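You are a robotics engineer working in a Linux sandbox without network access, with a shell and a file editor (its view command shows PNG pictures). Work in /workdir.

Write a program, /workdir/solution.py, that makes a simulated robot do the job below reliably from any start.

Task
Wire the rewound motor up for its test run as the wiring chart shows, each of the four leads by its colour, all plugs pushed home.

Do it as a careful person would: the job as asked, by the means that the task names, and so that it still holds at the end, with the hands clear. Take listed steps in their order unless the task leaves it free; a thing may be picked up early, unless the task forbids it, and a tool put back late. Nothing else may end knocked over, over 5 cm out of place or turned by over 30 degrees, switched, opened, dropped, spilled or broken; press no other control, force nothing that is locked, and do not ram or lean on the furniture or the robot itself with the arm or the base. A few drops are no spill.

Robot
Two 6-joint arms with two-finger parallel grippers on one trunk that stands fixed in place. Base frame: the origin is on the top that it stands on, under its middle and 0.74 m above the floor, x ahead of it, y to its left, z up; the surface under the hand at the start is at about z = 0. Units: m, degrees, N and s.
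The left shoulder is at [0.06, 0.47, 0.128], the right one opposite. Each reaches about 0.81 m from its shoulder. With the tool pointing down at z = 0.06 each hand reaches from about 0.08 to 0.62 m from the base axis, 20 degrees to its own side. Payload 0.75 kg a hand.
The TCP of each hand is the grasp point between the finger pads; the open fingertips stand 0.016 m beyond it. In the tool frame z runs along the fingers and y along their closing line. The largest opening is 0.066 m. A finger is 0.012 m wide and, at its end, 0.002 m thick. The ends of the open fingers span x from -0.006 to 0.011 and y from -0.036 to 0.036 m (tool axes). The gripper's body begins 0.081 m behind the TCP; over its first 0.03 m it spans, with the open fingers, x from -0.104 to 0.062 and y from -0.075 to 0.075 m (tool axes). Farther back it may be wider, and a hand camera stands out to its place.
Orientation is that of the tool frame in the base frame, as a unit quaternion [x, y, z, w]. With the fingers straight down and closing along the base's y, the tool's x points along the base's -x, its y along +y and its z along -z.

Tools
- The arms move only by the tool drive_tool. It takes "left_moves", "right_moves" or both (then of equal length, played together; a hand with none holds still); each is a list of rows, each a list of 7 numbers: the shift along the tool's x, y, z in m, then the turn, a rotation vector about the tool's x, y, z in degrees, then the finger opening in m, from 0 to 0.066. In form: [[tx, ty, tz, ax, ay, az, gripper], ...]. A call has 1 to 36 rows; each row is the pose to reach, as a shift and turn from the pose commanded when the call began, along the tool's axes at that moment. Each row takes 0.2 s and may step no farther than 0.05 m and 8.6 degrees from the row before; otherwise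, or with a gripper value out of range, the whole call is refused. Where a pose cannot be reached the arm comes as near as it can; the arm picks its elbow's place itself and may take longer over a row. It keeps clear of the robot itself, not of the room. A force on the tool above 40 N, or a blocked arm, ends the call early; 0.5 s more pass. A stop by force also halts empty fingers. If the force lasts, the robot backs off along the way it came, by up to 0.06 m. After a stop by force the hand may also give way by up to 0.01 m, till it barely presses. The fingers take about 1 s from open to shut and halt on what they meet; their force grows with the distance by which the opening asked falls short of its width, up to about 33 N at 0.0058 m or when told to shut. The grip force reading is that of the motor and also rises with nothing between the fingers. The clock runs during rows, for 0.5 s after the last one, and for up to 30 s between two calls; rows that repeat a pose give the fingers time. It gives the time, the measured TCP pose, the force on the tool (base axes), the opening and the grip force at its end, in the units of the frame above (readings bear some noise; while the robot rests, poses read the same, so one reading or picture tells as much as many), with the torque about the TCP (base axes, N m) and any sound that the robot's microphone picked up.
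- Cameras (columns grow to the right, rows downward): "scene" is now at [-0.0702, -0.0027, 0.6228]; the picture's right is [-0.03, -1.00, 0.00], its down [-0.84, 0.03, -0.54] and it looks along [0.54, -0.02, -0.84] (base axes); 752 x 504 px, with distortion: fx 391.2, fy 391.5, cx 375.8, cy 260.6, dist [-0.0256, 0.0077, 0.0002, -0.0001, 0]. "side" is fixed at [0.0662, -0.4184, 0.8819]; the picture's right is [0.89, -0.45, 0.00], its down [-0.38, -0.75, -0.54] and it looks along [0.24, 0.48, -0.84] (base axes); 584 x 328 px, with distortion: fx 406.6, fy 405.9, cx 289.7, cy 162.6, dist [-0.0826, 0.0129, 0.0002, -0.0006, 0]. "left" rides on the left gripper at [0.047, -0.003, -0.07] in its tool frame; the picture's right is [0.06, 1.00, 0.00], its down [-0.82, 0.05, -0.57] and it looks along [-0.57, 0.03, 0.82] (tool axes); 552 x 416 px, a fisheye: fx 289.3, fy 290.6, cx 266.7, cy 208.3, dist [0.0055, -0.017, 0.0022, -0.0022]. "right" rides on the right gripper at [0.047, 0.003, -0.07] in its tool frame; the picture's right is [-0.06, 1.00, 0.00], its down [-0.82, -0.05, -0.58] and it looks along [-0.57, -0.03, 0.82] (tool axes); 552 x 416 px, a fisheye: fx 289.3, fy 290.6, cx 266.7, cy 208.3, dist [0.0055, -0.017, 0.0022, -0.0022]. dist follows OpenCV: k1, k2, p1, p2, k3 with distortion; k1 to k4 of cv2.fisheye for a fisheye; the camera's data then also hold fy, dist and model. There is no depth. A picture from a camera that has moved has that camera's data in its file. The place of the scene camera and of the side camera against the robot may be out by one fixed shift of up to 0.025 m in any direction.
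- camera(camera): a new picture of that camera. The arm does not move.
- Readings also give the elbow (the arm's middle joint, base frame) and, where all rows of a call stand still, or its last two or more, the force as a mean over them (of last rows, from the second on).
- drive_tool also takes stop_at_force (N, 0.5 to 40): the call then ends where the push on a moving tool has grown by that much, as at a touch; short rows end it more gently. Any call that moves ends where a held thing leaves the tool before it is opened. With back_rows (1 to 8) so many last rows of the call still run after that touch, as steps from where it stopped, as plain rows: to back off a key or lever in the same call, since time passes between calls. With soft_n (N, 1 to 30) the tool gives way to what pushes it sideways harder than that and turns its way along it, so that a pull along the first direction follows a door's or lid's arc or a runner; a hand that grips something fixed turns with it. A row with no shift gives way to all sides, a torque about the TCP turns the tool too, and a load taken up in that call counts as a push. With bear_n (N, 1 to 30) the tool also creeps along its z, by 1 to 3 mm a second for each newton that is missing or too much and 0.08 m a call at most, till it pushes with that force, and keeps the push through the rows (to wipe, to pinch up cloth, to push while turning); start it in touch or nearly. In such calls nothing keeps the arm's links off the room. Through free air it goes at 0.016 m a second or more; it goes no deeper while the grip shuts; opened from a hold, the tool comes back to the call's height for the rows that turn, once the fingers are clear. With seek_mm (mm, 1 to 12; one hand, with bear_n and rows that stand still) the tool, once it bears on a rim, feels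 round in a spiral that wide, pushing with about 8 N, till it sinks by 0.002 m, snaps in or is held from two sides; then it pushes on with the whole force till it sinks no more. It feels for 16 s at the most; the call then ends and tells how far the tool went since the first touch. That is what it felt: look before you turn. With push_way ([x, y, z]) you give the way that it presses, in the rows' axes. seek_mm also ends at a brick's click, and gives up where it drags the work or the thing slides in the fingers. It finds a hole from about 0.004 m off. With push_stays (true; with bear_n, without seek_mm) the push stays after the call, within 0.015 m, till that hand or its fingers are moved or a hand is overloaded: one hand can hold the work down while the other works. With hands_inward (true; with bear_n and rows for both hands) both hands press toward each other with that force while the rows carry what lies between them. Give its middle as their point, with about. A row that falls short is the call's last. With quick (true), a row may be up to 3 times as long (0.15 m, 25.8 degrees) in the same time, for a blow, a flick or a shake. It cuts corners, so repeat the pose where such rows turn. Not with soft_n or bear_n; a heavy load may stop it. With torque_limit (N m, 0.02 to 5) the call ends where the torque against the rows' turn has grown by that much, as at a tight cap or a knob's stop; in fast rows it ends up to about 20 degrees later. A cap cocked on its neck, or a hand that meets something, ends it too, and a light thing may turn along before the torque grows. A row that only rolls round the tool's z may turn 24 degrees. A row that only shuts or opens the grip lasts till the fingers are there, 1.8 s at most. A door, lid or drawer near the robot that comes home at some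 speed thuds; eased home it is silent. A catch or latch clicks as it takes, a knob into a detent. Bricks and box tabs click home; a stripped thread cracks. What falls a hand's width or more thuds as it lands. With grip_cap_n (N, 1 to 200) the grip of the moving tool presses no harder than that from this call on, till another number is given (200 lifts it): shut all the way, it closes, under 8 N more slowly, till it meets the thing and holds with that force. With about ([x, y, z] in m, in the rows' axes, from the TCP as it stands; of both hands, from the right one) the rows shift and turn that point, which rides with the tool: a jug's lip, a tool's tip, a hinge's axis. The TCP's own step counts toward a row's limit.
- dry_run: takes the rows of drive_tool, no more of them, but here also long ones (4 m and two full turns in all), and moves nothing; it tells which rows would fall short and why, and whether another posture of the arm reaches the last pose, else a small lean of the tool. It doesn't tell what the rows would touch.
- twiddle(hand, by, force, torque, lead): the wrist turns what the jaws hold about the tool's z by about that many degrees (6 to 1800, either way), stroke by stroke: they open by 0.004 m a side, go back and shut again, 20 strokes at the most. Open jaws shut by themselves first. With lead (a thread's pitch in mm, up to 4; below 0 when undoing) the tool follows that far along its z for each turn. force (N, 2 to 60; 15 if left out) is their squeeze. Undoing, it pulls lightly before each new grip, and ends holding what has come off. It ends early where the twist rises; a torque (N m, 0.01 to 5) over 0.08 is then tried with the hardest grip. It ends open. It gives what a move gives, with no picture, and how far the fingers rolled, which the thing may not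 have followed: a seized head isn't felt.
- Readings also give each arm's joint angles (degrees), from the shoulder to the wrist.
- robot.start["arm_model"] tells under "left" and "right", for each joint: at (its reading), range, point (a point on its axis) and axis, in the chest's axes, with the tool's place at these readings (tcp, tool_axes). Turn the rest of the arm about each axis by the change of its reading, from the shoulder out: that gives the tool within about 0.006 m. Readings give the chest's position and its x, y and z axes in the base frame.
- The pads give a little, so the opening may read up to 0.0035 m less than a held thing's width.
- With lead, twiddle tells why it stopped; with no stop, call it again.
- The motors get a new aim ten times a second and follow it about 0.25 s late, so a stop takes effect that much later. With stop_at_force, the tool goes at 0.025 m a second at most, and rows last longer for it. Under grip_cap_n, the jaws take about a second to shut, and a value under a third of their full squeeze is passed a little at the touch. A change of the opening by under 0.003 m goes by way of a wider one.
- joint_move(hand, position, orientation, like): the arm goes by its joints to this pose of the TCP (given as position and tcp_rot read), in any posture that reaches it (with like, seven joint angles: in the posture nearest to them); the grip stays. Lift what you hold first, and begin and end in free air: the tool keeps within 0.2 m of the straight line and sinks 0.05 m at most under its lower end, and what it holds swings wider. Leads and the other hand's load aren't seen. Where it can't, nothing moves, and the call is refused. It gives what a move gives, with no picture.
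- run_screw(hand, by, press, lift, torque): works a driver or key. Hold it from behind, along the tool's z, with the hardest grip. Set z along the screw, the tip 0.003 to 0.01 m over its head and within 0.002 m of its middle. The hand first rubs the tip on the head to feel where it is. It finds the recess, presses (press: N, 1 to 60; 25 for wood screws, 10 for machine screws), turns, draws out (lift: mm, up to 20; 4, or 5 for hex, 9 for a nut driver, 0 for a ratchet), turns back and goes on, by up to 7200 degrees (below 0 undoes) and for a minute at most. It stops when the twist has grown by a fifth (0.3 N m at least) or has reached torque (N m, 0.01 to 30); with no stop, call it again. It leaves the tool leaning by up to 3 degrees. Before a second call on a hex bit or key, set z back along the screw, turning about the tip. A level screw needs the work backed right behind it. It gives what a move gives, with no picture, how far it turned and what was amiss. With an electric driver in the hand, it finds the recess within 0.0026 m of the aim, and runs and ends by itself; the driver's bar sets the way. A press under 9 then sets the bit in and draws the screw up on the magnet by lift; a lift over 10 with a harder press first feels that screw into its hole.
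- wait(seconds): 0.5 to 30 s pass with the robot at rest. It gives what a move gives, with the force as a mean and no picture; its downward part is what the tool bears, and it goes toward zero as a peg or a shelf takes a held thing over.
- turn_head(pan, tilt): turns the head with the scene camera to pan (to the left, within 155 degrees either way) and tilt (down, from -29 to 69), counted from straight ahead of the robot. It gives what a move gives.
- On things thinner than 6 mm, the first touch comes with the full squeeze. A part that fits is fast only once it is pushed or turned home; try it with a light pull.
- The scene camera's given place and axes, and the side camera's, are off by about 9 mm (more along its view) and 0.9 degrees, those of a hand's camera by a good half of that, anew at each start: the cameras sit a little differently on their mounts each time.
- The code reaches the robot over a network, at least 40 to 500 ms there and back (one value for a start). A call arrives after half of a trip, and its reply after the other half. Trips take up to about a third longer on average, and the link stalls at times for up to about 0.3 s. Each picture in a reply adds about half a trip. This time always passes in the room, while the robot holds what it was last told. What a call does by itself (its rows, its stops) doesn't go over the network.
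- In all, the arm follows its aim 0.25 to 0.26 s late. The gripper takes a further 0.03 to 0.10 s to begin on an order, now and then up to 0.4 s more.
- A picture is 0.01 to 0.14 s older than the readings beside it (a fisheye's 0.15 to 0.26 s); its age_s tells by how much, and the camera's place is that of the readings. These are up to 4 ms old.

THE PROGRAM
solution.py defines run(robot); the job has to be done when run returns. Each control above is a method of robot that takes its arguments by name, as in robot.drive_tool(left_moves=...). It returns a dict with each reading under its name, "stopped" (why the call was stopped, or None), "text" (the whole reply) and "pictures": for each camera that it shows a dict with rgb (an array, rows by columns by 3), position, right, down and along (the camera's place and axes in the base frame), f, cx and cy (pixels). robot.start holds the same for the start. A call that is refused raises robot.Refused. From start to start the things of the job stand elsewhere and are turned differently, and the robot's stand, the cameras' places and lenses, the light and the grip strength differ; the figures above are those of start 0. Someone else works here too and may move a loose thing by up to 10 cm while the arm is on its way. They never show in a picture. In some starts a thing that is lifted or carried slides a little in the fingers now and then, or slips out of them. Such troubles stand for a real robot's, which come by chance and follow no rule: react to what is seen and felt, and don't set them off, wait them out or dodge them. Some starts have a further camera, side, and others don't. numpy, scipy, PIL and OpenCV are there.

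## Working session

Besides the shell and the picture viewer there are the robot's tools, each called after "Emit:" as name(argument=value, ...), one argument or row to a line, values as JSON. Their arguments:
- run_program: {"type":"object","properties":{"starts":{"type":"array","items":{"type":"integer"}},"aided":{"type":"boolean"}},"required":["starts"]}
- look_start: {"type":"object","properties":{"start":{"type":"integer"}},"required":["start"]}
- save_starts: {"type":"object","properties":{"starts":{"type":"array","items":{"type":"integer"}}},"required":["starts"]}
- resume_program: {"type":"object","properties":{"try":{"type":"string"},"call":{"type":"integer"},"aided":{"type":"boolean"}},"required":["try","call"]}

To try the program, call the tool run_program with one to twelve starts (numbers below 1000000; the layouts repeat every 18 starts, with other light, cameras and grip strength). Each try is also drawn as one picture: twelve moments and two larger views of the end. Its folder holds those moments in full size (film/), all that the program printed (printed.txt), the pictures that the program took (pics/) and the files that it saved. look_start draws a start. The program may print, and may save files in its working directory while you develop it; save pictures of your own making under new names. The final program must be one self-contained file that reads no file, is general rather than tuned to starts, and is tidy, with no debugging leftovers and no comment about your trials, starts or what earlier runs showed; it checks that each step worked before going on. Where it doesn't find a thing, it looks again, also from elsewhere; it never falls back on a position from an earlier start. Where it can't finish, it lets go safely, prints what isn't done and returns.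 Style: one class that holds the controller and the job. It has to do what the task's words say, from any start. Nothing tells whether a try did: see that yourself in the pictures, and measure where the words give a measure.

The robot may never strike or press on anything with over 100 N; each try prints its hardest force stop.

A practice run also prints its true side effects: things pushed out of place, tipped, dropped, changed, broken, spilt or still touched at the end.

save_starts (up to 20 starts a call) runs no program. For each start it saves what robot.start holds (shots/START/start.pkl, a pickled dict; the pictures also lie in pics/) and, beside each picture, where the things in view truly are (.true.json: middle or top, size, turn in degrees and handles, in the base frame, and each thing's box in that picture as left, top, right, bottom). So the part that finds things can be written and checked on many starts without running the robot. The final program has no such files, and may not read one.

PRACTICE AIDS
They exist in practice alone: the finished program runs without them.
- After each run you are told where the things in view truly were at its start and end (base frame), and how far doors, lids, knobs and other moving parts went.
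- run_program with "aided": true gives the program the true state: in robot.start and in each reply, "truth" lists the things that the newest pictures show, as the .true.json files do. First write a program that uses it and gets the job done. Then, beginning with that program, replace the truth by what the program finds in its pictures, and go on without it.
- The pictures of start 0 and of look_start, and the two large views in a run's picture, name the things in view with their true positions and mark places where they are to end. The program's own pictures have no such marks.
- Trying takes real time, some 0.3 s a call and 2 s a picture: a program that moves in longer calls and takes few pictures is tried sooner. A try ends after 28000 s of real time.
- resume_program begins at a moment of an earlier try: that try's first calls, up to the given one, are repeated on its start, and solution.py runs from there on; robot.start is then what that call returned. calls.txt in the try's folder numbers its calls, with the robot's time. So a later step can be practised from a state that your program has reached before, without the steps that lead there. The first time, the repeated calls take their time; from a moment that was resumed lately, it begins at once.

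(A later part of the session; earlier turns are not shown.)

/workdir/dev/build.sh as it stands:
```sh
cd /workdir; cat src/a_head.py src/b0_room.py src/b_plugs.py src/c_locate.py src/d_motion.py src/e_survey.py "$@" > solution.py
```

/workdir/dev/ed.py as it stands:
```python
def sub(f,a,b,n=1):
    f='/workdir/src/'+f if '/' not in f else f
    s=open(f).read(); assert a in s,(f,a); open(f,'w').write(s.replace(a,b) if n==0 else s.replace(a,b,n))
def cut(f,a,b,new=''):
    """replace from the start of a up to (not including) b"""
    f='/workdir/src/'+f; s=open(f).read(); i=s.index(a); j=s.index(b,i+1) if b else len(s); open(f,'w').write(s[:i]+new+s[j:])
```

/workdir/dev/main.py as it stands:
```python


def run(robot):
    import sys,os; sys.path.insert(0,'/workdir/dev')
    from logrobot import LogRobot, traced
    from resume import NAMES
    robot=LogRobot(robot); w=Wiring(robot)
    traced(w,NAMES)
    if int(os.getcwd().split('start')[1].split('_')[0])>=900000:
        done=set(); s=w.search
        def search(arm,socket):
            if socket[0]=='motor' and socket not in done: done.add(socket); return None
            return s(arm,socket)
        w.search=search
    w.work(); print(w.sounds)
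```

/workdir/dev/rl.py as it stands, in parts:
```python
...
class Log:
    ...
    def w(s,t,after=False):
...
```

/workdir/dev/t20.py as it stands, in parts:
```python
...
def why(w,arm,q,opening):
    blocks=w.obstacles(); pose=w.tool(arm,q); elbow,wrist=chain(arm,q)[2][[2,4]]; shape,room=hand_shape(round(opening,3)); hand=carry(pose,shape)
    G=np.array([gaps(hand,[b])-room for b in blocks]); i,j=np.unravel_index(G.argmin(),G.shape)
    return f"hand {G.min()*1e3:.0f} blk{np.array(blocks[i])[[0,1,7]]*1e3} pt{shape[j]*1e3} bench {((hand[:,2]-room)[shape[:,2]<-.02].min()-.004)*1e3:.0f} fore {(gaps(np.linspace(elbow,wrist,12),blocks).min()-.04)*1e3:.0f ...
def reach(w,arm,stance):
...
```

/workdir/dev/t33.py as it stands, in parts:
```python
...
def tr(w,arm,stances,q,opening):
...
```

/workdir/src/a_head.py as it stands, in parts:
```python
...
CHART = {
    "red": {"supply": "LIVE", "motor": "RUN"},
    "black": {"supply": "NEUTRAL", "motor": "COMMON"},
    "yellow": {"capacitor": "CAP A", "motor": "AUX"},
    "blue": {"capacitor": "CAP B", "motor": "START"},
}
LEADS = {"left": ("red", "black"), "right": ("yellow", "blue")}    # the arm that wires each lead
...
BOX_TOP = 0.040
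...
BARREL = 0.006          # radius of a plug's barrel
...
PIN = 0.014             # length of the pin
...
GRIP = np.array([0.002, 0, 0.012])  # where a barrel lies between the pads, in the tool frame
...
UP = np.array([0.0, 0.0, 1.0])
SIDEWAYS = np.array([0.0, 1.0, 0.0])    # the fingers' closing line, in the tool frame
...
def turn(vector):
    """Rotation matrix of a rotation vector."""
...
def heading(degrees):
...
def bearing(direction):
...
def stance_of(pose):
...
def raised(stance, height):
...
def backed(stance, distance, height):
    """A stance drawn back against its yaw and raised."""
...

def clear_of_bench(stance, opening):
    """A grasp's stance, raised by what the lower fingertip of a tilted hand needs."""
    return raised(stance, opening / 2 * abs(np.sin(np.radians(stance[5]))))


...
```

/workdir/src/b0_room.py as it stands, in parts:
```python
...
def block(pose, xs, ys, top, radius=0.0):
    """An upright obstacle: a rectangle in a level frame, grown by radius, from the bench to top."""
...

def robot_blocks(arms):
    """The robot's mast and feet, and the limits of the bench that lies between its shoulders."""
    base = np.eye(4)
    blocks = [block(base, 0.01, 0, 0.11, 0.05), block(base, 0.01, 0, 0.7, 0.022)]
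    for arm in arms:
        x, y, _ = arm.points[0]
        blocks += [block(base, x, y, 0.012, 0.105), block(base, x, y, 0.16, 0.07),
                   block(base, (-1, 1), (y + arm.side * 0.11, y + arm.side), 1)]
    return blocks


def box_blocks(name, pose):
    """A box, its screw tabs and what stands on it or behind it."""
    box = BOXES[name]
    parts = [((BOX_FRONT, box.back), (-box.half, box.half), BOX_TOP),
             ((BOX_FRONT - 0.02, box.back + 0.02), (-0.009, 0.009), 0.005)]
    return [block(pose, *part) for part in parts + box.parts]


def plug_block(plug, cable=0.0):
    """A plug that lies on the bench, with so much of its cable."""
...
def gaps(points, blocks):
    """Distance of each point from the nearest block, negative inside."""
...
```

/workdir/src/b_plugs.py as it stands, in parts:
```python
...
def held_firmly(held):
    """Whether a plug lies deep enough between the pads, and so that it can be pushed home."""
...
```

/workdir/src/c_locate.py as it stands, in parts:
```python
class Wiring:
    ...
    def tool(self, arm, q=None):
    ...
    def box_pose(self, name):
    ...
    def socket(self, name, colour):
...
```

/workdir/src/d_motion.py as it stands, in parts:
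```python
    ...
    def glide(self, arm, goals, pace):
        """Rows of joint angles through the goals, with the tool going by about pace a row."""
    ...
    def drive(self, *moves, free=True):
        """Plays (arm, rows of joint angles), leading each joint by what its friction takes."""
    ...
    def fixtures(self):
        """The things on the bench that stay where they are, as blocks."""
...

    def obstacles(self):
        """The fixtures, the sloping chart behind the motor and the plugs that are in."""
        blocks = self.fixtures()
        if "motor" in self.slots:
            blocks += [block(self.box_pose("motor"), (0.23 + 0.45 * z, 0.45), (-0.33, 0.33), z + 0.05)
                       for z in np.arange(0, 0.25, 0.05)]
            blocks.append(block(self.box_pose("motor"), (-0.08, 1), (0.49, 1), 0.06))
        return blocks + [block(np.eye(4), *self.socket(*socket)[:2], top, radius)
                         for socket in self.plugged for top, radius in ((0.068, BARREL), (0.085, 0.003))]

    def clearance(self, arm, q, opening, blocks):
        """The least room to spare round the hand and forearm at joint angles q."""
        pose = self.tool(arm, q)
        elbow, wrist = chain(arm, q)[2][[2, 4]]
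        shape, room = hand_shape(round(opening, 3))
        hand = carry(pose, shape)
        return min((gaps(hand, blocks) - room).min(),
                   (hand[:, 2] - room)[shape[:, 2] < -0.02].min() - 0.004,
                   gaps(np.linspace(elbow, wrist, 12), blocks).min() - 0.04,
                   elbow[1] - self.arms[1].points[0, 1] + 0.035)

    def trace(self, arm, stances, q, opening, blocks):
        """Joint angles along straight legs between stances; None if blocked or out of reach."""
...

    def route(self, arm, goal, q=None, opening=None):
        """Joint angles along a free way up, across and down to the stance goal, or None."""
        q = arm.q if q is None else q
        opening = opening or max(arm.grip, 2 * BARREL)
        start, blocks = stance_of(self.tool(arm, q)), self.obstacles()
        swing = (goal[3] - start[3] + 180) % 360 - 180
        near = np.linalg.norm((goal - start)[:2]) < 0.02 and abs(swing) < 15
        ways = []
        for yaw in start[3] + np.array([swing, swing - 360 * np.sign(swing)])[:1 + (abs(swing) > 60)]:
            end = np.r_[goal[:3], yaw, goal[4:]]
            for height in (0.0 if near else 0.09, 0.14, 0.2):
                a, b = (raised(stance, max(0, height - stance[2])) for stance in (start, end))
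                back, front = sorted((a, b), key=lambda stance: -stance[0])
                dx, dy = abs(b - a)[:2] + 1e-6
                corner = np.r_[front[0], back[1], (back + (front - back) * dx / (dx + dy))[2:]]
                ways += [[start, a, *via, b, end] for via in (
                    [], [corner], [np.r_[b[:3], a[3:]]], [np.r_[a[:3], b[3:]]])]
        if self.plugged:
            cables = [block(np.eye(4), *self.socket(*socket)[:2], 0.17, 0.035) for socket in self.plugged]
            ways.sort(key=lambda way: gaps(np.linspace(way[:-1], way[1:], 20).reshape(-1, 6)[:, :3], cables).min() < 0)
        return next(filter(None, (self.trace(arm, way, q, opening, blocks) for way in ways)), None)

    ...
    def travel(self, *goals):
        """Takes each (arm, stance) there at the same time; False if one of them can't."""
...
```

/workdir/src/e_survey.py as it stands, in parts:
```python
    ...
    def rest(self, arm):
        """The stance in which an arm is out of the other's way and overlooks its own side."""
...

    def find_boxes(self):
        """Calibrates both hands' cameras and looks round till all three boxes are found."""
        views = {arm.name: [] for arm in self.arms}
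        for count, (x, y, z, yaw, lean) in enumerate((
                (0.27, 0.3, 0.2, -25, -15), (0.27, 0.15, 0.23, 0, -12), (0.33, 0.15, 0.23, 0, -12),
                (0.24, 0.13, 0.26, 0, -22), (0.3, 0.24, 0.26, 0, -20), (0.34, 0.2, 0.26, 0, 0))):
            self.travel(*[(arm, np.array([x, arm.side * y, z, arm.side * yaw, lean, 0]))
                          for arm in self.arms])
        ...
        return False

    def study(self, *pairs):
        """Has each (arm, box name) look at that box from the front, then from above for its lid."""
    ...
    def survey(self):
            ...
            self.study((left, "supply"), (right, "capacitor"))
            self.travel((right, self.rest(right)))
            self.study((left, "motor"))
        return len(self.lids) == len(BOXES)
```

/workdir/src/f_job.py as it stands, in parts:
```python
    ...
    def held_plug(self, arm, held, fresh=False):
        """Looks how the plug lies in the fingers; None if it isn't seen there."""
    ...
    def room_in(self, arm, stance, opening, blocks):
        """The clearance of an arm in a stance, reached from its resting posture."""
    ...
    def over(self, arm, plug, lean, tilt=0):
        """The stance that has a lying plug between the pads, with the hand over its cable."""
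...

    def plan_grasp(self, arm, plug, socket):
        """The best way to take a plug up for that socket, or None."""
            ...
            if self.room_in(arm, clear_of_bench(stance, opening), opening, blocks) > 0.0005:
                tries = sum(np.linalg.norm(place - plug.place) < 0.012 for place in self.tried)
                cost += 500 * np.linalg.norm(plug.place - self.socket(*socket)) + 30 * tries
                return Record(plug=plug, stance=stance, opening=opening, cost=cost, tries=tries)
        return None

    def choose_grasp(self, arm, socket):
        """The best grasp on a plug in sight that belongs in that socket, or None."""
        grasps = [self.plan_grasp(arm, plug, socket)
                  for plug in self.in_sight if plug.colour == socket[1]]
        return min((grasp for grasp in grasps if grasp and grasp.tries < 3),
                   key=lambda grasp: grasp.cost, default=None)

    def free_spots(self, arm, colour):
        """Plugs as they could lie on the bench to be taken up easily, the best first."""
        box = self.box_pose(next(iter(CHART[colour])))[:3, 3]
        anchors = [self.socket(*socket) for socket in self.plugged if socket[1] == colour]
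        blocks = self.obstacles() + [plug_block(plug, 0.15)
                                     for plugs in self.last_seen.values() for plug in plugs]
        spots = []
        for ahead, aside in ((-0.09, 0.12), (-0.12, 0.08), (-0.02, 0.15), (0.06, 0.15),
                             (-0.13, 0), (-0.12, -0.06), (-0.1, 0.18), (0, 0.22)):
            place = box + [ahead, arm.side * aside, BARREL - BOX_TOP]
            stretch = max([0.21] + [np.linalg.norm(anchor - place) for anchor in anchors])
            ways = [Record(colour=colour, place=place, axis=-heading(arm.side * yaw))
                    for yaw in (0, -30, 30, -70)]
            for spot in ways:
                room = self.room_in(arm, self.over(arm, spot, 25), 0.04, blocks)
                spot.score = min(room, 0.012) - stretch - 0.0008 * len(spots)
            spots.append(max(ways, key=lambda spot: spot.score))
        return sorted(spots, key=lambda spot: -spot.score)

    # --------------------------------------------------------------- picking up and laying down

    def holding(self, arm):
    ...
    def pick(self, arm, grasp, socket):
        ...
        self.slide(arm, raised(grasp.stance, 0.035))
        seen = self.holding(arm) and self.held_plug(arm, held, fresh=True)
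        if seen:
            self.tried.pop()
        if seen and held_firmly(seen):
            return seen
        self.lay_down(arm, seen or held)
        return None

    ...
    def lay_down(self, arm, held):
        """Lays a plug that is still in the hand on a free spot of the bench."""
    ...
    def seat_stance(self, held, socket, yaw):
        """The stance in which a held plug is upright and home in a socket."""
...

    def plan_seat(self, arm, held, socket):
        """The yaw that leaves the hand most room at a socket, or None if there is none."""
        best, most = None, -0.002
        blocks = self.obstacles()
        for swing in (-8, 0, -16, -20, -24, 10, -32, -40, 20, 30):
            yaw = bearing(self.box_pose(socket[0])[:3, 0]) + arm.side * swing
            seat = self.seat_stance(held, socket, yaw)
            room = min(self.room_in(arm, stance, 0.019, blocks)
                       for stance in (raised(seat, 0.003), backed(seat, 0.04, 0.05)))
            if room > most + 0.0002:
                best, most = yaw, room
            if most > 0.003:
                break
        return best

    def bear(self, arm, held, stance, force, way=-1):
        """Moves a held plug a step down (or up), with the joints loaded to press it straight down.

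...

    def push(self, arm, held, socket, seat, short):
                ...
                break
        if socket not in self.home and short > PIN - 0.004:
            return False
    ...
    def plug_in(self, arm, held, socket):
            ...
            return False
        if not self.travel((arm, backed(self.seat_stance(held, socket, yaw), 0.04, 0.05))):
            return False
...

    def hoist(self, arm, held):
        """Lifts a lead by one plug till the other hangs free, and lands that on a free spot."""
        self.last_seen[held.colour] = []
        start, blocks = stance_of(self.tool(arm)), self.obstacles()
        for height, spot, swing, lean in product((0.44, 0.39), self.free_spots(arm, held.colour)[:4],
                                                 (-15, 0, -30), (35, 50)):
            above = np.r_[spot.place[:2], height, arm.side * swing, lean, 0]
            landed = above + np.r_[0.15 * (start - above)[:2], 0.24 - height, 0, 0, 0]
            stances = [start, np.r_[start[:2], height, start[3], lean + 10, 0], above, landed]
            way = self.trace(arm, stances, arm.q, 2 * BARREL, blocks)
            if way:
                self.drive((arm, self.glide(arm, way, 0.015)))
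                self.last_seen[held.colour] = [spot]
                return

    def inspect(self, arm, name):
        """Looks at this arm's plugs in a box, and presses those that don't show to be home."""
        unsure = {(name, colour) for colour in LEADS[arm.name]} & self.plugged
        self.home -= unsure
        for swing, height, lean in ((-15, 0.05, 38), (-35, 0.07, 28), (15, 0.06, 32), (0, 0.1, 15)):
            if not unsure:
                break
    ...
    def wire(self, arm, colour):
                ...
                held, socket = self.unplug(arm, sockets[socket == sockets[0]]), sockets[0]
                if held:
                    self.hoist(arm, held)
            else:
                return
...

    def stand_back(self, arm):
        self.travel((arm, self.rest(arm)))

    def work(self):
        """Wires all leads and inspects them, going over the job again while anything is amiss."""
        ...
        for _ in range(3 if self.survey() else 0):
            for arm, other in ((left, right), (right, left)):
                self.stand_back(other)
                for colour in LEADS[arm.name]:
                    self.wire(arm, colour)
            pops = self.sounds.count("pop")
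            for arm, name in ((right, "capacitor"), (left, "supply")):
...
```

View /workdir/v/a.png

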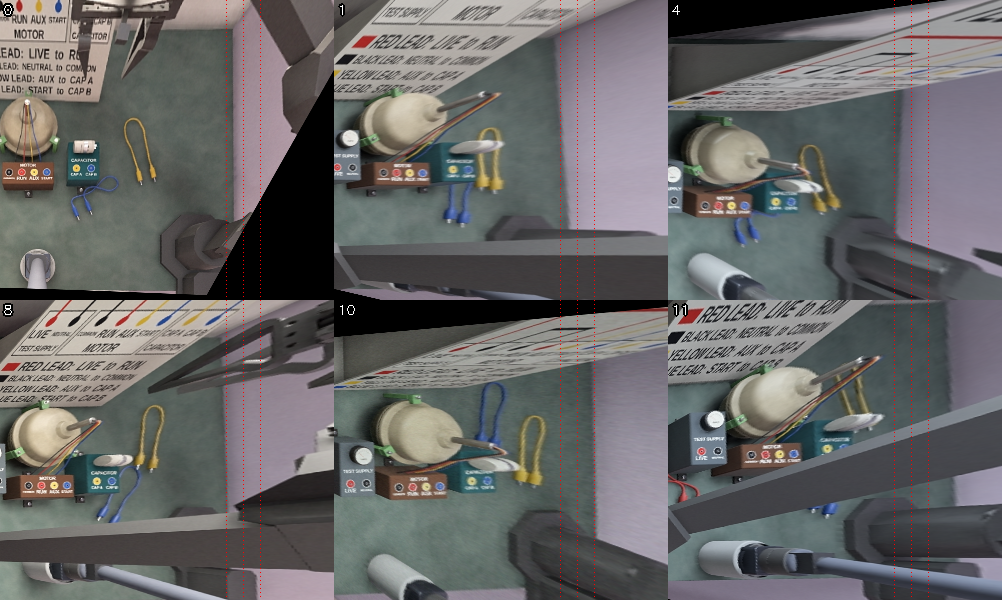

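```bash
cd /workdir/dev && cat t34.py && python3 t34.py 016 | cut -c1-200
```

```text
from rl import *
from t25 import true_socket
for run in runs(sys.argv[1]):
  g=Log(run); print(run)
  for t in g.find('enter'):
    sock=t.args[2]; held=t.args[1]; ps=[p for p in g.find('push') if t.n0<p.n<=t.n]
    if len(sys.argv)>2 and len(ps)<2: continue
    h=[x for x in g.find('held_plug') if x.n<=t.n0][-1]
    w=g.w(h,True); arm=g.arm(w,h.args[0]); T=w.tool(arm); c=carry(T,held.place+.002*held.axis); ax=T[:3,:3]@held.axis
    tr=min(g.truth(h.n,held.colour),key=lambda x:np.linalg.norm(x['centre']-c)); ts=true_socket(run,sock)
    err=(tr['centre']-ts-(c-w.socket(*sock)))*1e3; m=[len(l.out.marks) for l in g.find('look') if h.n-3<=l.n<=h.n]
    e=g.w(t,True); ea=g.arm(e,h.args[0]); end=(carry(e.tool(ea),held.place)-e.socket(*sock))*1e3
    print(f"{h.n} {sock[0][:3]} {sock[1][:3]} n{len(ps)} l{lean_of(held):.0f} y{held.place[1]*1e3:.1f},{np.degrees(held.axis[1]):.1f} m{m} err{err.round()} tilt {np.degrees(np.arccos(-ax[2])):.0f}/{tr['tilt']} end{end}")
016_start39
36 sup red n1 l71 y-0.1,-0.0 m[8, 10] err[-1.  0. -1.] tilt 0/0 end[ 0.1 -1.  14.5]
120 sup red n1 l55 y-0.0,-0.2 m[10, 10] err[ 1.  1. -1.] tilt 0/1 end[-0.1 -0.5 14.5]
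161 mot red n1 l70 y-0.2,0.1 m[26, 19] err[ 0.  0. -1.] tilt 0/1 end[-0.2 -0.5 14.6]
197 sup bla n1 l55 y0.1,0.2 m[18, 11] err[ 1.  0. -0.] tilt 0/1 end[-0.3 -0.5 14. ]
238 mot bla n1 l51 y-0.5,0.2 m[25, 22] err[-3.  1.  1.] tilt 0/5 end[ 2.  -1.2 13.4]
277 cap yel n1 l65 y-0.0,0.8 m[10, 10] err[0. 1. 0.] tilt 1/1 end[ 0.5 -0.1 14.1]
329 mot yel n2 l71 y-0.1,0.2 m[17, 16] err[-0. -0. -1.] tilt 0/6 end[-0.3  0.4 14.7]
376 cap blu n1 l65 y-0.0,0.6 m[7, 7] err[-1. -0. -0.] tilt 1/0 end[ 0.3  0.5 14.5]
413 mot blu n1 l77 y-0.0,-0.2 m[0, 0] err[-4. -1. -2.] tilt 0/2 end[-1.3  0.  22. ]
016_start43
36 sup red n1 l59 y0.1,0.3 m[10, 10] err[0. 0. 1.] tilt 0/2 end[ 0.3 -0.5 13.4]
74 mot red n1 l59 y0.1,0.2 m[24, 21] err[0. 0. 0.] tilt 0/2 end[ 0.7 -0.4 13.5]
110 sup bla n1 l55 y0.1,-0.0 m[17, 11] err[ 0. -1.  0.] tilt 0/1 end[ 0.8 -0.4 16.2]
224 sup bla n3 l55 y0.2,0.7 m[18, 11] err[-0.  0.  1.] tilt 1/5 end[ 0.9 -0.4 13.6]
281 mot bla n3 l47 y0.2,0.5 m[22, 17] err[-2.  0.  1.] tilt 1/1 end[ 1.6 -0.2 12.7]
342 cap yel n1 l55 y-0.2,0.5 m[21, 11] err[-1.  1.  0.] tilt 1/1 end[ 1.7  0.4 13.3]
379 mot yel n1 l60 y-0.1,0.3 m[15, 12] err[-0. -0. -0.] tilt 1/1 end[ 0.7  0.6 13.2]
413 cap blu n1 l70 y-0.1,0.7 m[0, 5] err[-0. -1.  0.] tilt 1/1 end[ 0.4  0.6 13.6]
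458 mot blu n1 l75 y-0.2,0.2 m[8, 8] err[-4. -1.  0.] tilt 0/2 end[ 2.3  1.  13.9]
016_start45
37 sup red n1 l62 y0.1,-0.1 m[10, 9] err[ 0. -0.  0.] tilt 1/1 end[ 0.4 -0.2 14.1]
113 sup red n5 l55 y0.0,0.0 m[20, 10] err[ 2.  0. -0.] tilt 0/17 end[ 0.8 -0.7 23.8]
204 sup red n6 l48 y0.7,0.2 m[22, 13] err[-4. -1.  2.] tilt 0/1 end[ 0.5  1.  40. ]
296 sup red n1 l55 y0.1,0.3 m[20, 9] err[-0.  1. -0.] tilt 0/1 end[ 0.3 -0.6 14.4]
338 mot red n3 l70 y0.1,0.2 m[20, 20] err[-2.  0. -0.] tilt 0/3 end[ 0.7 -0.2 14.3]
396 sup bla n1 l59 y0.1,-0.2 m[19, 13] err[ 0. -1.  0.] tilt 0/1 end[ 0.7  0.4 14.1]
433 mot bla n1 l70 y0.3,-1.4 m[22, 18] err[-4. -1.  1.] tilt 1/10 end[ 0.1  0.8 18.8]
491 cap yel n1 l55 y-0.2,0.2 m[24, 18] err[-1.  0. -0.] tilt 1/1 end[ 1.2 -0.2 13.4]
531 mot yel n1 l73 y-0.0,-0.0 m[12, 16] err[-1. -0. -0.] tilt 1/2 end[ 1.1  0.3 14.5]
567 cap blu n1 l72 y-0.2,0.6 m[5, 7] err[-1. -0. -0.] tilt 1/1 end[-0.6 -0.4 14.2]
608 mot blu n1 l55 y-0.1,0.3 m[20, 16] err[ 1.  1. -0.] tilt 0/0 end[-0.1  0.2 13.7]
016_start47
36 sup red n1 l60 y0.0,-0.3 m[10, 10] err[-0. -0.  1.] tilt 0/1 end[ 0.7 -0.3 13.8]
73 mot red n1 l80 y0.3,0.9 m[9, 17] err[-1.  1. -2.] tilt 3/4 end[ 1.5 -0.7 15.9]
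111 sup bla n1 l55 y0.2,0.4 m[16, 8] err[ 0. -0.  0.] tilt 1/1 end[-0.  -0.1 14.1]
147 mot bla n1 l65 y0.1,0.8 m[21, 19] err[-1. -0. -0.] tilt 1/1 end[ 0.4 -0.7 14.1]
200 cap yel n1 l66 y-0.3,0.2 m[17, 11] err[-2. -0. -1.] tilt 0/1 end[ 0.9  0.4 14.8]
244 mot yel n1 l66 y-0.4,0.3 m[14, 16] err[-1. -1. -1.] tilt 0/2 end[ 0.1  0.3 14.8]
386 cap blu n1 l54 y-0.1,-0.0 m[12, 4] err[ 1. -0. -1.] tilt 1/4 end[-0.3  0.3 14.2]
426 mot blu n1 l55 y-0.2,-0.1 m[19, 12] err[ 1. -0.  0.] tilt 0/1 end[-0.5  0.2 14.2]
016_start900002
37 sup red n1 l54 y0.0,-0.2 m[18, 8] err[ 1. -0. -0.] tilt 0/2 end[-0.3 -0.4 14.5]
93 sup red n1 l59 y0.0,0.1 m[10, 8] err[-1. -0. -0.] tilt 0/3 end[ 0.6  0.2 14. ]
135 mot red n1 l52 y0.0,0.1 m[23, 17] err[ 1. -1. -1.] tilt 1/3 end[ 0.3  0.2 14.5]
171 sup bla n2 l74 y0.1,-0.1 m[0, 5] err[-0. -1. -2.] tilt 0/1 end[-0.1  0.4 15.1]
243 sup bla n1 l64 y0.0,-0.3 m[11, 6] err[ 1. -0. -1.] tilt 0/1 end[ 0.3  0.1 14.9]
283 mot bla n1 l64 y0.1,0.7 m[14, 14] err[ 1. -0. -0.] tilt 1/2 end[-0.2 -0.1 14.5]
322 cap yel n1 l56 y-0.2,0.4 m[21, 13] err[-0. -0. -0.] tilt 0/1 end[ 1.2 -0.2 14. ]
356 cap yel n1 l55 y-0.1,0.0 m[23, 14] err[ 1.  1. -0.] tilt 0/2 end[ 0.  -0.2 14.2]
409 mot yel n1 l59 y-0.2,0.2 m[17, 11] err[0. 2. 0.] tilt 0/1 end[ 0.8 -1.1 13.5]
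443 cap blu n1 l63 y-0.2,0.3 m[7, 5] err[ 1. -0.  1.] tilt 0/1 end[ 0.  -0.1 13.7]
480 cap blu n2 l55 y-0.2,0.3 m[14, 6] err[0. 2. 1.] tilt 0/2 end[ 0.8 -1.  13.3]
550 mot blu n1 l54 y-0.2,0.9 m[19, 11] err[-0. -0.  0.] tilt 1/1 end[ 0.9 -0.1 13.2]
016_start900004
36 sup red n1 l56 y-0.1,0.0 m[10, 10] err[1. 0. 0.] tilt 0/1 end[ 0.2 -0.2 13.7]
74 sup red n1 l55 y-0.1,0.3 m[18, 10] err[0. 1. 0.] tilt 1/2 end[ 0.5 -0.  13.3]
115 mot red n1 l76 y-0.1,0.4 m[9, 20] err[-4.  2.  0.] tilt 1/8 end[ 1.  -1.1 20.5]
175 sup bla n1 l54 y-0.1,-0.1 m[23, 13] err[ 1. -0. -0.] tilt 0/1 end[ 0.   0.5 13.4]
210 sup bla n1 l55 y-0.2,0.0 m[20, 13] err[ 0. -0.  0.] tilt 0/5 end[ 0.3 -0.1 13.3]
250 mot bla n1 l60 y0.2,0.5 m[25, 20] err[-6.  1.  2.] tilt 1/6 end[ 2.8 -0.2 17.1]
308 cap yel n1 l55 y-0.1,0.5 m[23, 18] err[ 1. -0. -0.] tilt 0/0 end[ 0.  -0.1 13. ]
344 cap yel n1 l55 y-0.1,0.1 m[24, 18] err[1. 0. 0.] tilt 0/2 end[ 0.7  0.3 13.7]
399 mot yel n1 l65 y-0.1,-0.6 m[16, 16] err[0. 0. 0.] tilt 1/1 end[ 0.5  0.5 13.8]
434 cap blu n1 l60 y-0.2,0.4 m[9, 8] err[0. 0. 0.] tilt 0/0 end[ 0.8 -0.2 13.3]
470 cap blu n2 l55 y-0.2,-0.1 m[9, 8] err[0. 0. 1.] tilt 0/2 end[ 1.7  0.3 12.8]
```

```bash
cd /workdir/dev && cat > e1.py <<'E'
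from ed import *
cut('b0_room.py','def robot_blocks','def box_blocks','''def robot_blocks(arms):
    """The robot's mast and feet."""
    base = np.eye(4)
    blocks = [block(base, 0.01, 0, 0.11, 0.05), block(base, 0.01, 0, 0.7, 0.022)]
    for x, y, _ in (arm.points[0] for arm in arms):
        blocks += [block(base, x, y, 0.012, 0.105), block(base, x, y, 0.16, 0.07)]
    return blocks


def room_blocks(pose):
    """Round the motor's box: the sloping chart, the wall to the right, the things to the left."""
    chart = [((0.23 + 0.45 * z, 0.45), (-0.33, 0.33), z + 0.05) for z in np.arange(0, 0.25, 0.05)]
    sides = [((-1, 1), (-1, -0.61), 1), ((-0.08, 1), (0.49, 1), 0.06), ((-0.08, 1), (0.55, 1), 1),
             ((-1, 1), (0.64, 1), 1)]
    return [block(pose, *part) for part in chart + sides]


''')
cut('d_motion.py','    def obstacles','    def clearance','''    def obstacles(self):
        """The fixtures, the room round them and the plugs that are in."""
        room = room_blocks(self.box_pose("motor")) if "motor" in self.slots else []
        return (self.fixtures() + room + self.over_plugs(0.068, BARREL)
                + self.over_plugs(0.085, 0.003))

    def over_plugs(self, top, radius):
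        return [block(np.eye(4), *self.socket(*socket)[:2], top, radius) for socket in self.plugged]

''')
sub('d_motion.py','''                   elbow[1] - self.arms[1].points[0, 1] + 0.035)''','''                   gaps(elbow[None], blocks)[0] - 0.075)''')
sub('d_motion.py','''            cables = [block(np.eye(4), *self.socket(*socket)[:2], 0.17, 0.035) for socket in self.plugged]
            ways.sort(key=lambda way: gaps(np.linspace(way[:-1], way[1:], 20).reshape(-1, 6)[:, :3], cables).min() < 0)
''','''            ways.sort(key=self.crosses_cables)
''')
sub('d_motion.py','''    def route(self''','''    def crosses_cables(self, stances):
        """Whether a way takes the fingers through the cables that rise from the plugs."""
        places = np.linspace(stances[:-1], stances[1:], 20).reshape(-1, 6)[:, :3]
        return gaps(places, self.over_plugs(0.17, 0.035)).min() < 0

    def route(self''')
cut('f_job.py','    def free_spots','    # --------------------------------------------------------------- picking','''    def free_spots(self, arm, colour):
        """Plugs as they could be laid down, the best first: within the lead's reach, not yet
        tried, and with room for the hand whichever way the cable then swings them."""
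        box = self.box_pose(next(iter(CHART[colour])))[:3, 3]
        anchors = [self.socket(*socket) for socket in self.plugged if socket[1] == colour]
        blocks = self.obstacles() + [plug_block(plug, 0.15)
                                     for plugs in self.last_seen.values() for plug in plugs]
        spots = []
        for ahead, aside in ((0.03, 0.18), (-0.04, 0.17), (-0.1, 0.13), (-0.14, 0.08),
                             (0.05, 0.14), (0.02, 0.22), (-0.13, 0), (-0.12, -0.06)):
            place = box + [ahead, arm.side * aside, BARREL - BOX_TOP]
            stretch = max([0.21] + [np.linalg.norm(anchor - place) for anchor in anchors])
            ways = [Record(colour=colour, place=place, axis=-heading(arm.side * yaw))
                    for yaw in (-30, 0, -70, 30, -110)]
            roomy = [way for way in ways
                     if self.room_in(arm, self.over(arm, way, 25), 0.04, blocks) > 0]
            spots.append((roomy or ways)[0])
            spots[-1].score = len(roomy) - 50 * stretch - 2 * self.tries(place) - 9 * (not roomy)
        return sorted(spots, key=lambda spot: -spot.score)

''')
sub('f_job.py','''    def plan_grasp(self''','''    def tries(self, place):
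        return sum(np.linalg.norm(tried - place) < 0.015 for tried in self.tried)

    def plan_grasp(self''')
sub('f_job.py','''                tries = sum(np.linalg.norm(place - plug.place) < 0.012 for place in self.tried)
                cost += 500 * np.linalg.norm(plug.place - self.socket(*socket)) + 30 * tries
                return Record(plug=plug, stance=stance, opening=opening, cost=cost, tries=tries)
''','''                cost += 500 * np.linalg.norm(plug.place - self.socket(*socket))
                return Record(plug=plug, stance=stance, opening=opening,
                              cost=cost + 30 * self.tries(plug.place))
''')
sub('f_job.py','''        grasps = [self.plan_grasp(arm, plug, socket)
                  for plug in self.in_sight if plug.colour == socket[1]]
        return min((grasp for grasp in grasps if grasp and grasp.tries < 3),
                   key=lambda grasp: grasp.cost, default=None)
''','''        grasps = [self.plan_grasp(arm, plug, socket) for plug in self.in_sight
                  if plug.colour == socket[1] and self.tries(plug.place) < 3]
        return min(filter(None, grasps), key=lambda grasp: grasp.cost, default=None)
''')
sub('f_job.py','''        if seen:
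            self.tried.pop()
''','')
cut('f_job.py','    def plan_seat','    def bear','''    def plan_seat(self, arm, held, socket):
        """The yaw that leaves the hand most room at a socket, or None if there is none."""
        best, most = None, -0.002
        blocks = self.obstacles()
        for swing in (-8, 0, -16, -20, -24, 10, -32, -40, 20, 30):
            yaw = bearing(self.box_pose(socket[0])[:3, 0]) + arm.side * swing
            seat = self.seat_stance(held, socket, yaw)
            room = min(self.room_in(arm, raised(seat, 0.003), 0.019, blocks),
                       self.room_in(arm, hovering(seat), 0.019, blocks) - 0.003)
            if room > most + 0.0002:
                best, most = yaw, room
            if most > 0.003:
                break
        return best

''')
sub('a_head.py','''def clear_of_bench''','''def hovering(seat):
    """The stance before a socket from which the hand's camera overlooks it."""
    return np.r_[backed(seat, 0.04, 0.05)[:4], min(seat[4], 58), 0]


def clear_of_bench''')
sub('f_job.py','''self.travel((arm, backed(self.seat_stance(held, socket, yaw), 0.04, 0.05)))''','''self.travel((arm, hovering(self.seat_stance(held, socket, yaw))))''')
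sub('f_job.py','''        if socket not in self.home and short > PIN - 0.004:''','''        if socket not in self.home and short > 0.6 * PIN:''')
E
python3 e1.py && cd .. && sh dev/build.sh src/f_job.py dev/main.py && cd dev && sed -i 's/elb {(arm.side\*(arm.points\[0,1\]-elbow\[1\])+.035)\*1e3:.0f}/elb {(gaps(elbow[None],blocks)[0]-.075)*1e3:.0f}/' t20.py && python3 t42.py 016 | sed 's/  */ /g' | cut -c1-200
cat > t45.py <<'E'
from t33 import *
for run in ('016_start900004','016_start39','016_start47','015_start19'):
  g=Log(run); w=g.w(g.tr[-1],True); w.tried=[]; w.last_seen={c:[] for c in CHART}; print(run, np.degrees(w.state[w.slots['motor']][2]))
  for arm,name in zip(w.arms,('supply','capacitor')):
    c=LEADS[arm.name][1]; socket=(name,c); w.plugged-={socket,('motor',c)}
    axis = turn(np.radians(55) * SIDEWAYS) @ UP; held = Record(colour=c, place=GRIP + 0.001 * axis, axis=axis); yaw=w.plan_seat(arm,held,socket); arm.grip=0.02
    start=raised(w.seat_stance(held,socket,yaw),.05); q=w.route(arm,start)[-1]; blocks=w.obstacles(); t0=time.time(); spots=w.free_spots(arm,c); print(arm.name,round(time.time()-t0,1))
    for spot in spots[:4]:
        s=''
        for lean in (20,35,50):
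            for swing in (-30,0,30):
                above = np.r_[spot.place[:2], .44, arm.side * swing, lean, 0]
                landed = np.r_[(above+0.15 * (start - above))[:2], 0.24, above[3], -10, 0]
                r=tr(w,arm,[start, np.r_[start[:2], .44, start[3], lean + 10, 0], above, landed],q,.012); s+='#' if r=='ok' else r[0]
            s+=' '
        print('  ',spot.place*1e3,round(spot.score+10.5,1),s)
E
python3 t45.py
```

```text
016_start47 15 left [226.1 -69.3 128.6 0.2 28. 0.2] -> [284.7 -70.5 127.6 -0. -6. 0. ] 0.066 
 unreach [259.6 -70. 128.1 0.1 8.6 0.1] [ 75. 49. 30.2 -13.2 95.3 75.1]
 unreach [259.6 -70.5 128.1 0.1 8.3 0.1] [ 74.9 49.6 28.8 -12.8 96. 74.9]
 unreach [284.7 -70.5 127.6 0.1 13.4 0.1] [ 73.5 51.6 26.1 -17.7 94.7 72.7]
016_start47 261 right [226.1 -92.2 73.5 8.2 68.3 -0.7] -> [ 154.9 -296.8 203.7 -0. -20. 0. ] 0.066 NOW OK
016_start47 261 right [226.1 -92.2 73.5 8.2 68.3 -0.7] -> [ 112.8 -296.6 208.1 -0. -8. 0. ] 0.066 NOW OK
016_start47 276 right [ 145.5 -273.5 41.5 -21.4 -34.8 0.6] -> [ 239.3 -255.5 105.4 8.1 54.8 0. ] 0 NOW OK
016_start47 446 right [ 211.2 -119.6 90.3 15.3 38.4 0.4] -> [ 220.6 -244.9 90. 15. 38. 0. ] 0.066 NOW OK
016_start47 446 right [ 211.2 -119.6 90.3 15.3 38.4 0.4] -> [ 229.4 -263.8 110. 35. 28. 0. ] 0.066 NOW OK
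016_start900002 70 left [331.9 321.3 241.9 -15.3 35.2 -0.4] -> [241.2 216.8 105. -7.5 55. 0. ] 0 NOW OK
016_start900002 220 left [331.3 315.7 244. -15.4 35.6 -0.8] -> [241.5 175.5 105. -7.7 55. 0. ] 0 NOW OK
016_start900002 260 left [243.1 176.4 74.7 -7.5 65.4 0.6] -> [487.5 259.8 207.2 -0. -20. 0. ] 0.066 
 unreach [487.5 259.8 207.2 -0. -20. 0. ] [ 23.7 33. 46.1 8.2 113. 23.9]
 unreach [487.5 259.8 207.2 -0. -20. 0. ] [ 23.7 33.2 45.1 8.2 113.7 23.9]
 unreach [487.5 259.8 207.2 -0. -20. 0. ] [ 24. 35.9 39.7 8.4 116.4 24.6]
016_start900004 645 right [ 147.3 -245.6 59.1 0.2 0. -0.1] -> [166.7 -1.1 90. 15. 38. 0. ] 0.066 
 room [166.7 -1.1 90. 15. 38. 0. ] hand -11 blk[ 10. 0. 700.] pt[ 30. 30. -180.] bench 101 fore -18 elb 169 q[ 93. 22. 94. -45. 66. 95.]
 room [147.3 -28.3 90. 12.4 31.3 -0. ] hand 0 blk[ 10. 0. 700.] pt[ 30. 30. -180.] bench 105 fore -4 elb 173 q[ 93. 18. 97. -37. 67. 93.]
 room [166.7 -1.1 90. 11.3 28.5 -0. ] hand 10 blk[ 10. 0. 700.] pt[ 30. 30. -180.] bench 107 fore -2 elb 168 q[ 89. 23. 88. -33. 69. 87.]
016_start900004 0.6026407075115491
left 0.3
   [135.4 322.    6. ] 5.0 #uu ruu ruu 
   [255.4 412.    6. ] 5.0 ##u ### rr# 
   [265.4 372.    6. ] 4.0 ##u ### r## 
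   [195.4 362.    6. ] 4.0 #uu ##u rru 
right 0.3
   [ 136.8 -257.1    6. ] 5.0 uuu ruu ruu 
   [  96.8 -207.1    6. ] 5.0 uuu #uu ruu 
   [ 256.8 -347.1    6. ] 5.0 ##u rru rrr 
   [ 266.8 -307.1    6. ] 4.0 ##u rru rr# 
016_start39 0.02504125786167405
left 0.3
   [188.8 322.    6. ] 5.0 #uu ##u r#u 
   [308.8 412.    6. ] 5.0 ### ### ### 
   [318.8 372.    6. ] 4.0 ### ### ### 
   [248.8 362.    6. ] 4.0 ##u ### rr# 
right 0.3
   [ 187.2 -258.2    6. ] 5.0 #uu rru rru 
   [ 147.2 -208.2    6. ] 5.0 #uu ruu r#u 
   [ 307.2 -348.2    6. ] 5.0 ##u rr# rr# 
   [ 317.2 -308.2    6. ] 4.0 ##u ### rr# 
016_start47 0.16341464504905082
left 0.3
   [180.  219.3   6. ] 5.0 uuu r#u r#u 
   [140.  169.3   6. ] 4.0 uuu ##u r#u 
   [330.  229.3   6. ] 4.0 uuu ### r## 
   [150.   89.3   6. ] 4.0 uuu #uu ##r 
right 0.3
   [ 178.7 -360.3    6. ] 5.0 #uu r#u ruu 
   [ 138.7 -310.3    6. ] 5.0 #uu #uu ruu 
   [ 298.7 -450.3    6. ] 5.0 ### ### ### 
   [ 308.7 -410.3    6. ] 4.0 ### ### ### 
015_start19 -0.546434753977877
left 0.3
   [187.6 270.6   6. ] 5.0 uuu r#u r#u 
   [307.6 360.6   6. ] 5.0 uuu ### rr# 
   [317.6 320.6   6. ] 4.0 uuu ### ### 
   [247.6 310.6   6. ] 4.0 uuu ##u rr# 
right 0.3
   [ 182.5 -308.9    6. ] 5.0 #uu r#u rru 
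   [ 142.5 -258.9    6. ] 5.0 #uu #uu r#u 
   [ 302.5 -398.9    6. ] 5.0 ### ### rr# 
   [ 312.5 -358.9    6. ] 4.0 ### ### rr# 
```

```bash
cd /workdir/dev && cat > e2.py <<'E'
from ed import *
sub('f_job.py','self.over(arm, way, 25), 0.04, blocks) > 0]','self.over(arm, way, 20), 0.03, blocks) > 0]')
sub('f_job.py','''        seen = self.holding(arm) and self.held_plug(arm, held, fresh=True)
        if seen and held_firmly(seen):
            return seen
        self.lay_down(arm, seen or held)
        return None
''','''        return self.examine(arm, held)

    def examine(self, arm, held):
        """How a lifted plug lies in the hand; one that isn't held well is laid down again."""
        seen = self.holding(arm) and self.held_plug(arm, held, fresh=True)
        if seen and held_firmly(seen):
            return seen
        self.lay_down(arm, seen or held)
        return None
''')
cut('f_job.py','    def hoist','    def inspect','''    def hoist(self, arm, held):
        """Lifts a lead by one plug till the other hangs free, and lands that on a free spot.

        Gives how the first plug then lies in the hand, or None.
        """
        self.last_seen[held.colour] = []
        start, blocks = stance_of(self.tool(arm)), self.obstacles()
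        spots = self.free_spots(arm, held.colour)[:4]
        for height, spot, lean, swing in product((0.44, 0.39), spots, (35, 20, 50), (-15, -30, 0)):
            above = np.r_[spot.place[:2], height, arm.side * swing, lean, 0]
            landed = np.r_[(0.85 * above + 0.15 * start)[:2], 0.22, above[3], -10, 0]
            stances = [start, np.r_[start[:2], height, start[3], lean + 10, 0], above, landed]
            way = self.trace(arm, stances, arm.q, 2 * BARREL, blocks)
            if way:
                self.drive((arm, self.glide(arm, way, 0.015)))
                self.last_seen[held.colour] = [spot]
                self.tried.append(spot.place)
                return self.examine(arm, held)
        return held

''')
sub('f_job.py','''                if held:
                    self.hoist(arm, held)
''','''                held = held and self.hoist(arm, held)
''')
sub('e_survey.py','''            self.travel((right, self.rest(right)))
            self.study((left, "motor"))
''','''            for arm, other in ((left, right), (right, left)):
                if "motor" not in self.lids:
                    self.stand_back(other)
                    self.study((arm, "motor"))
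''')
sub('f_job.py','''    def stand_back(self, arm):
        self.travel((arm, self.rest(arm)))

''','')
sub('e_survey.py','''    def find_boxes''','''    def stand_back(self, arm):
        self.travel((arm, self.rest(arm)))

    def find_boxes''')
E
python3 e2.py && cd .. && sh dev/build.sh src/f_job.py dev/main.py && python3 dev/lint.py
```

```text
undefined set() set() unused {'tip'}
long [533, 587, 597, 633, 1019, 1041, 1106]
```

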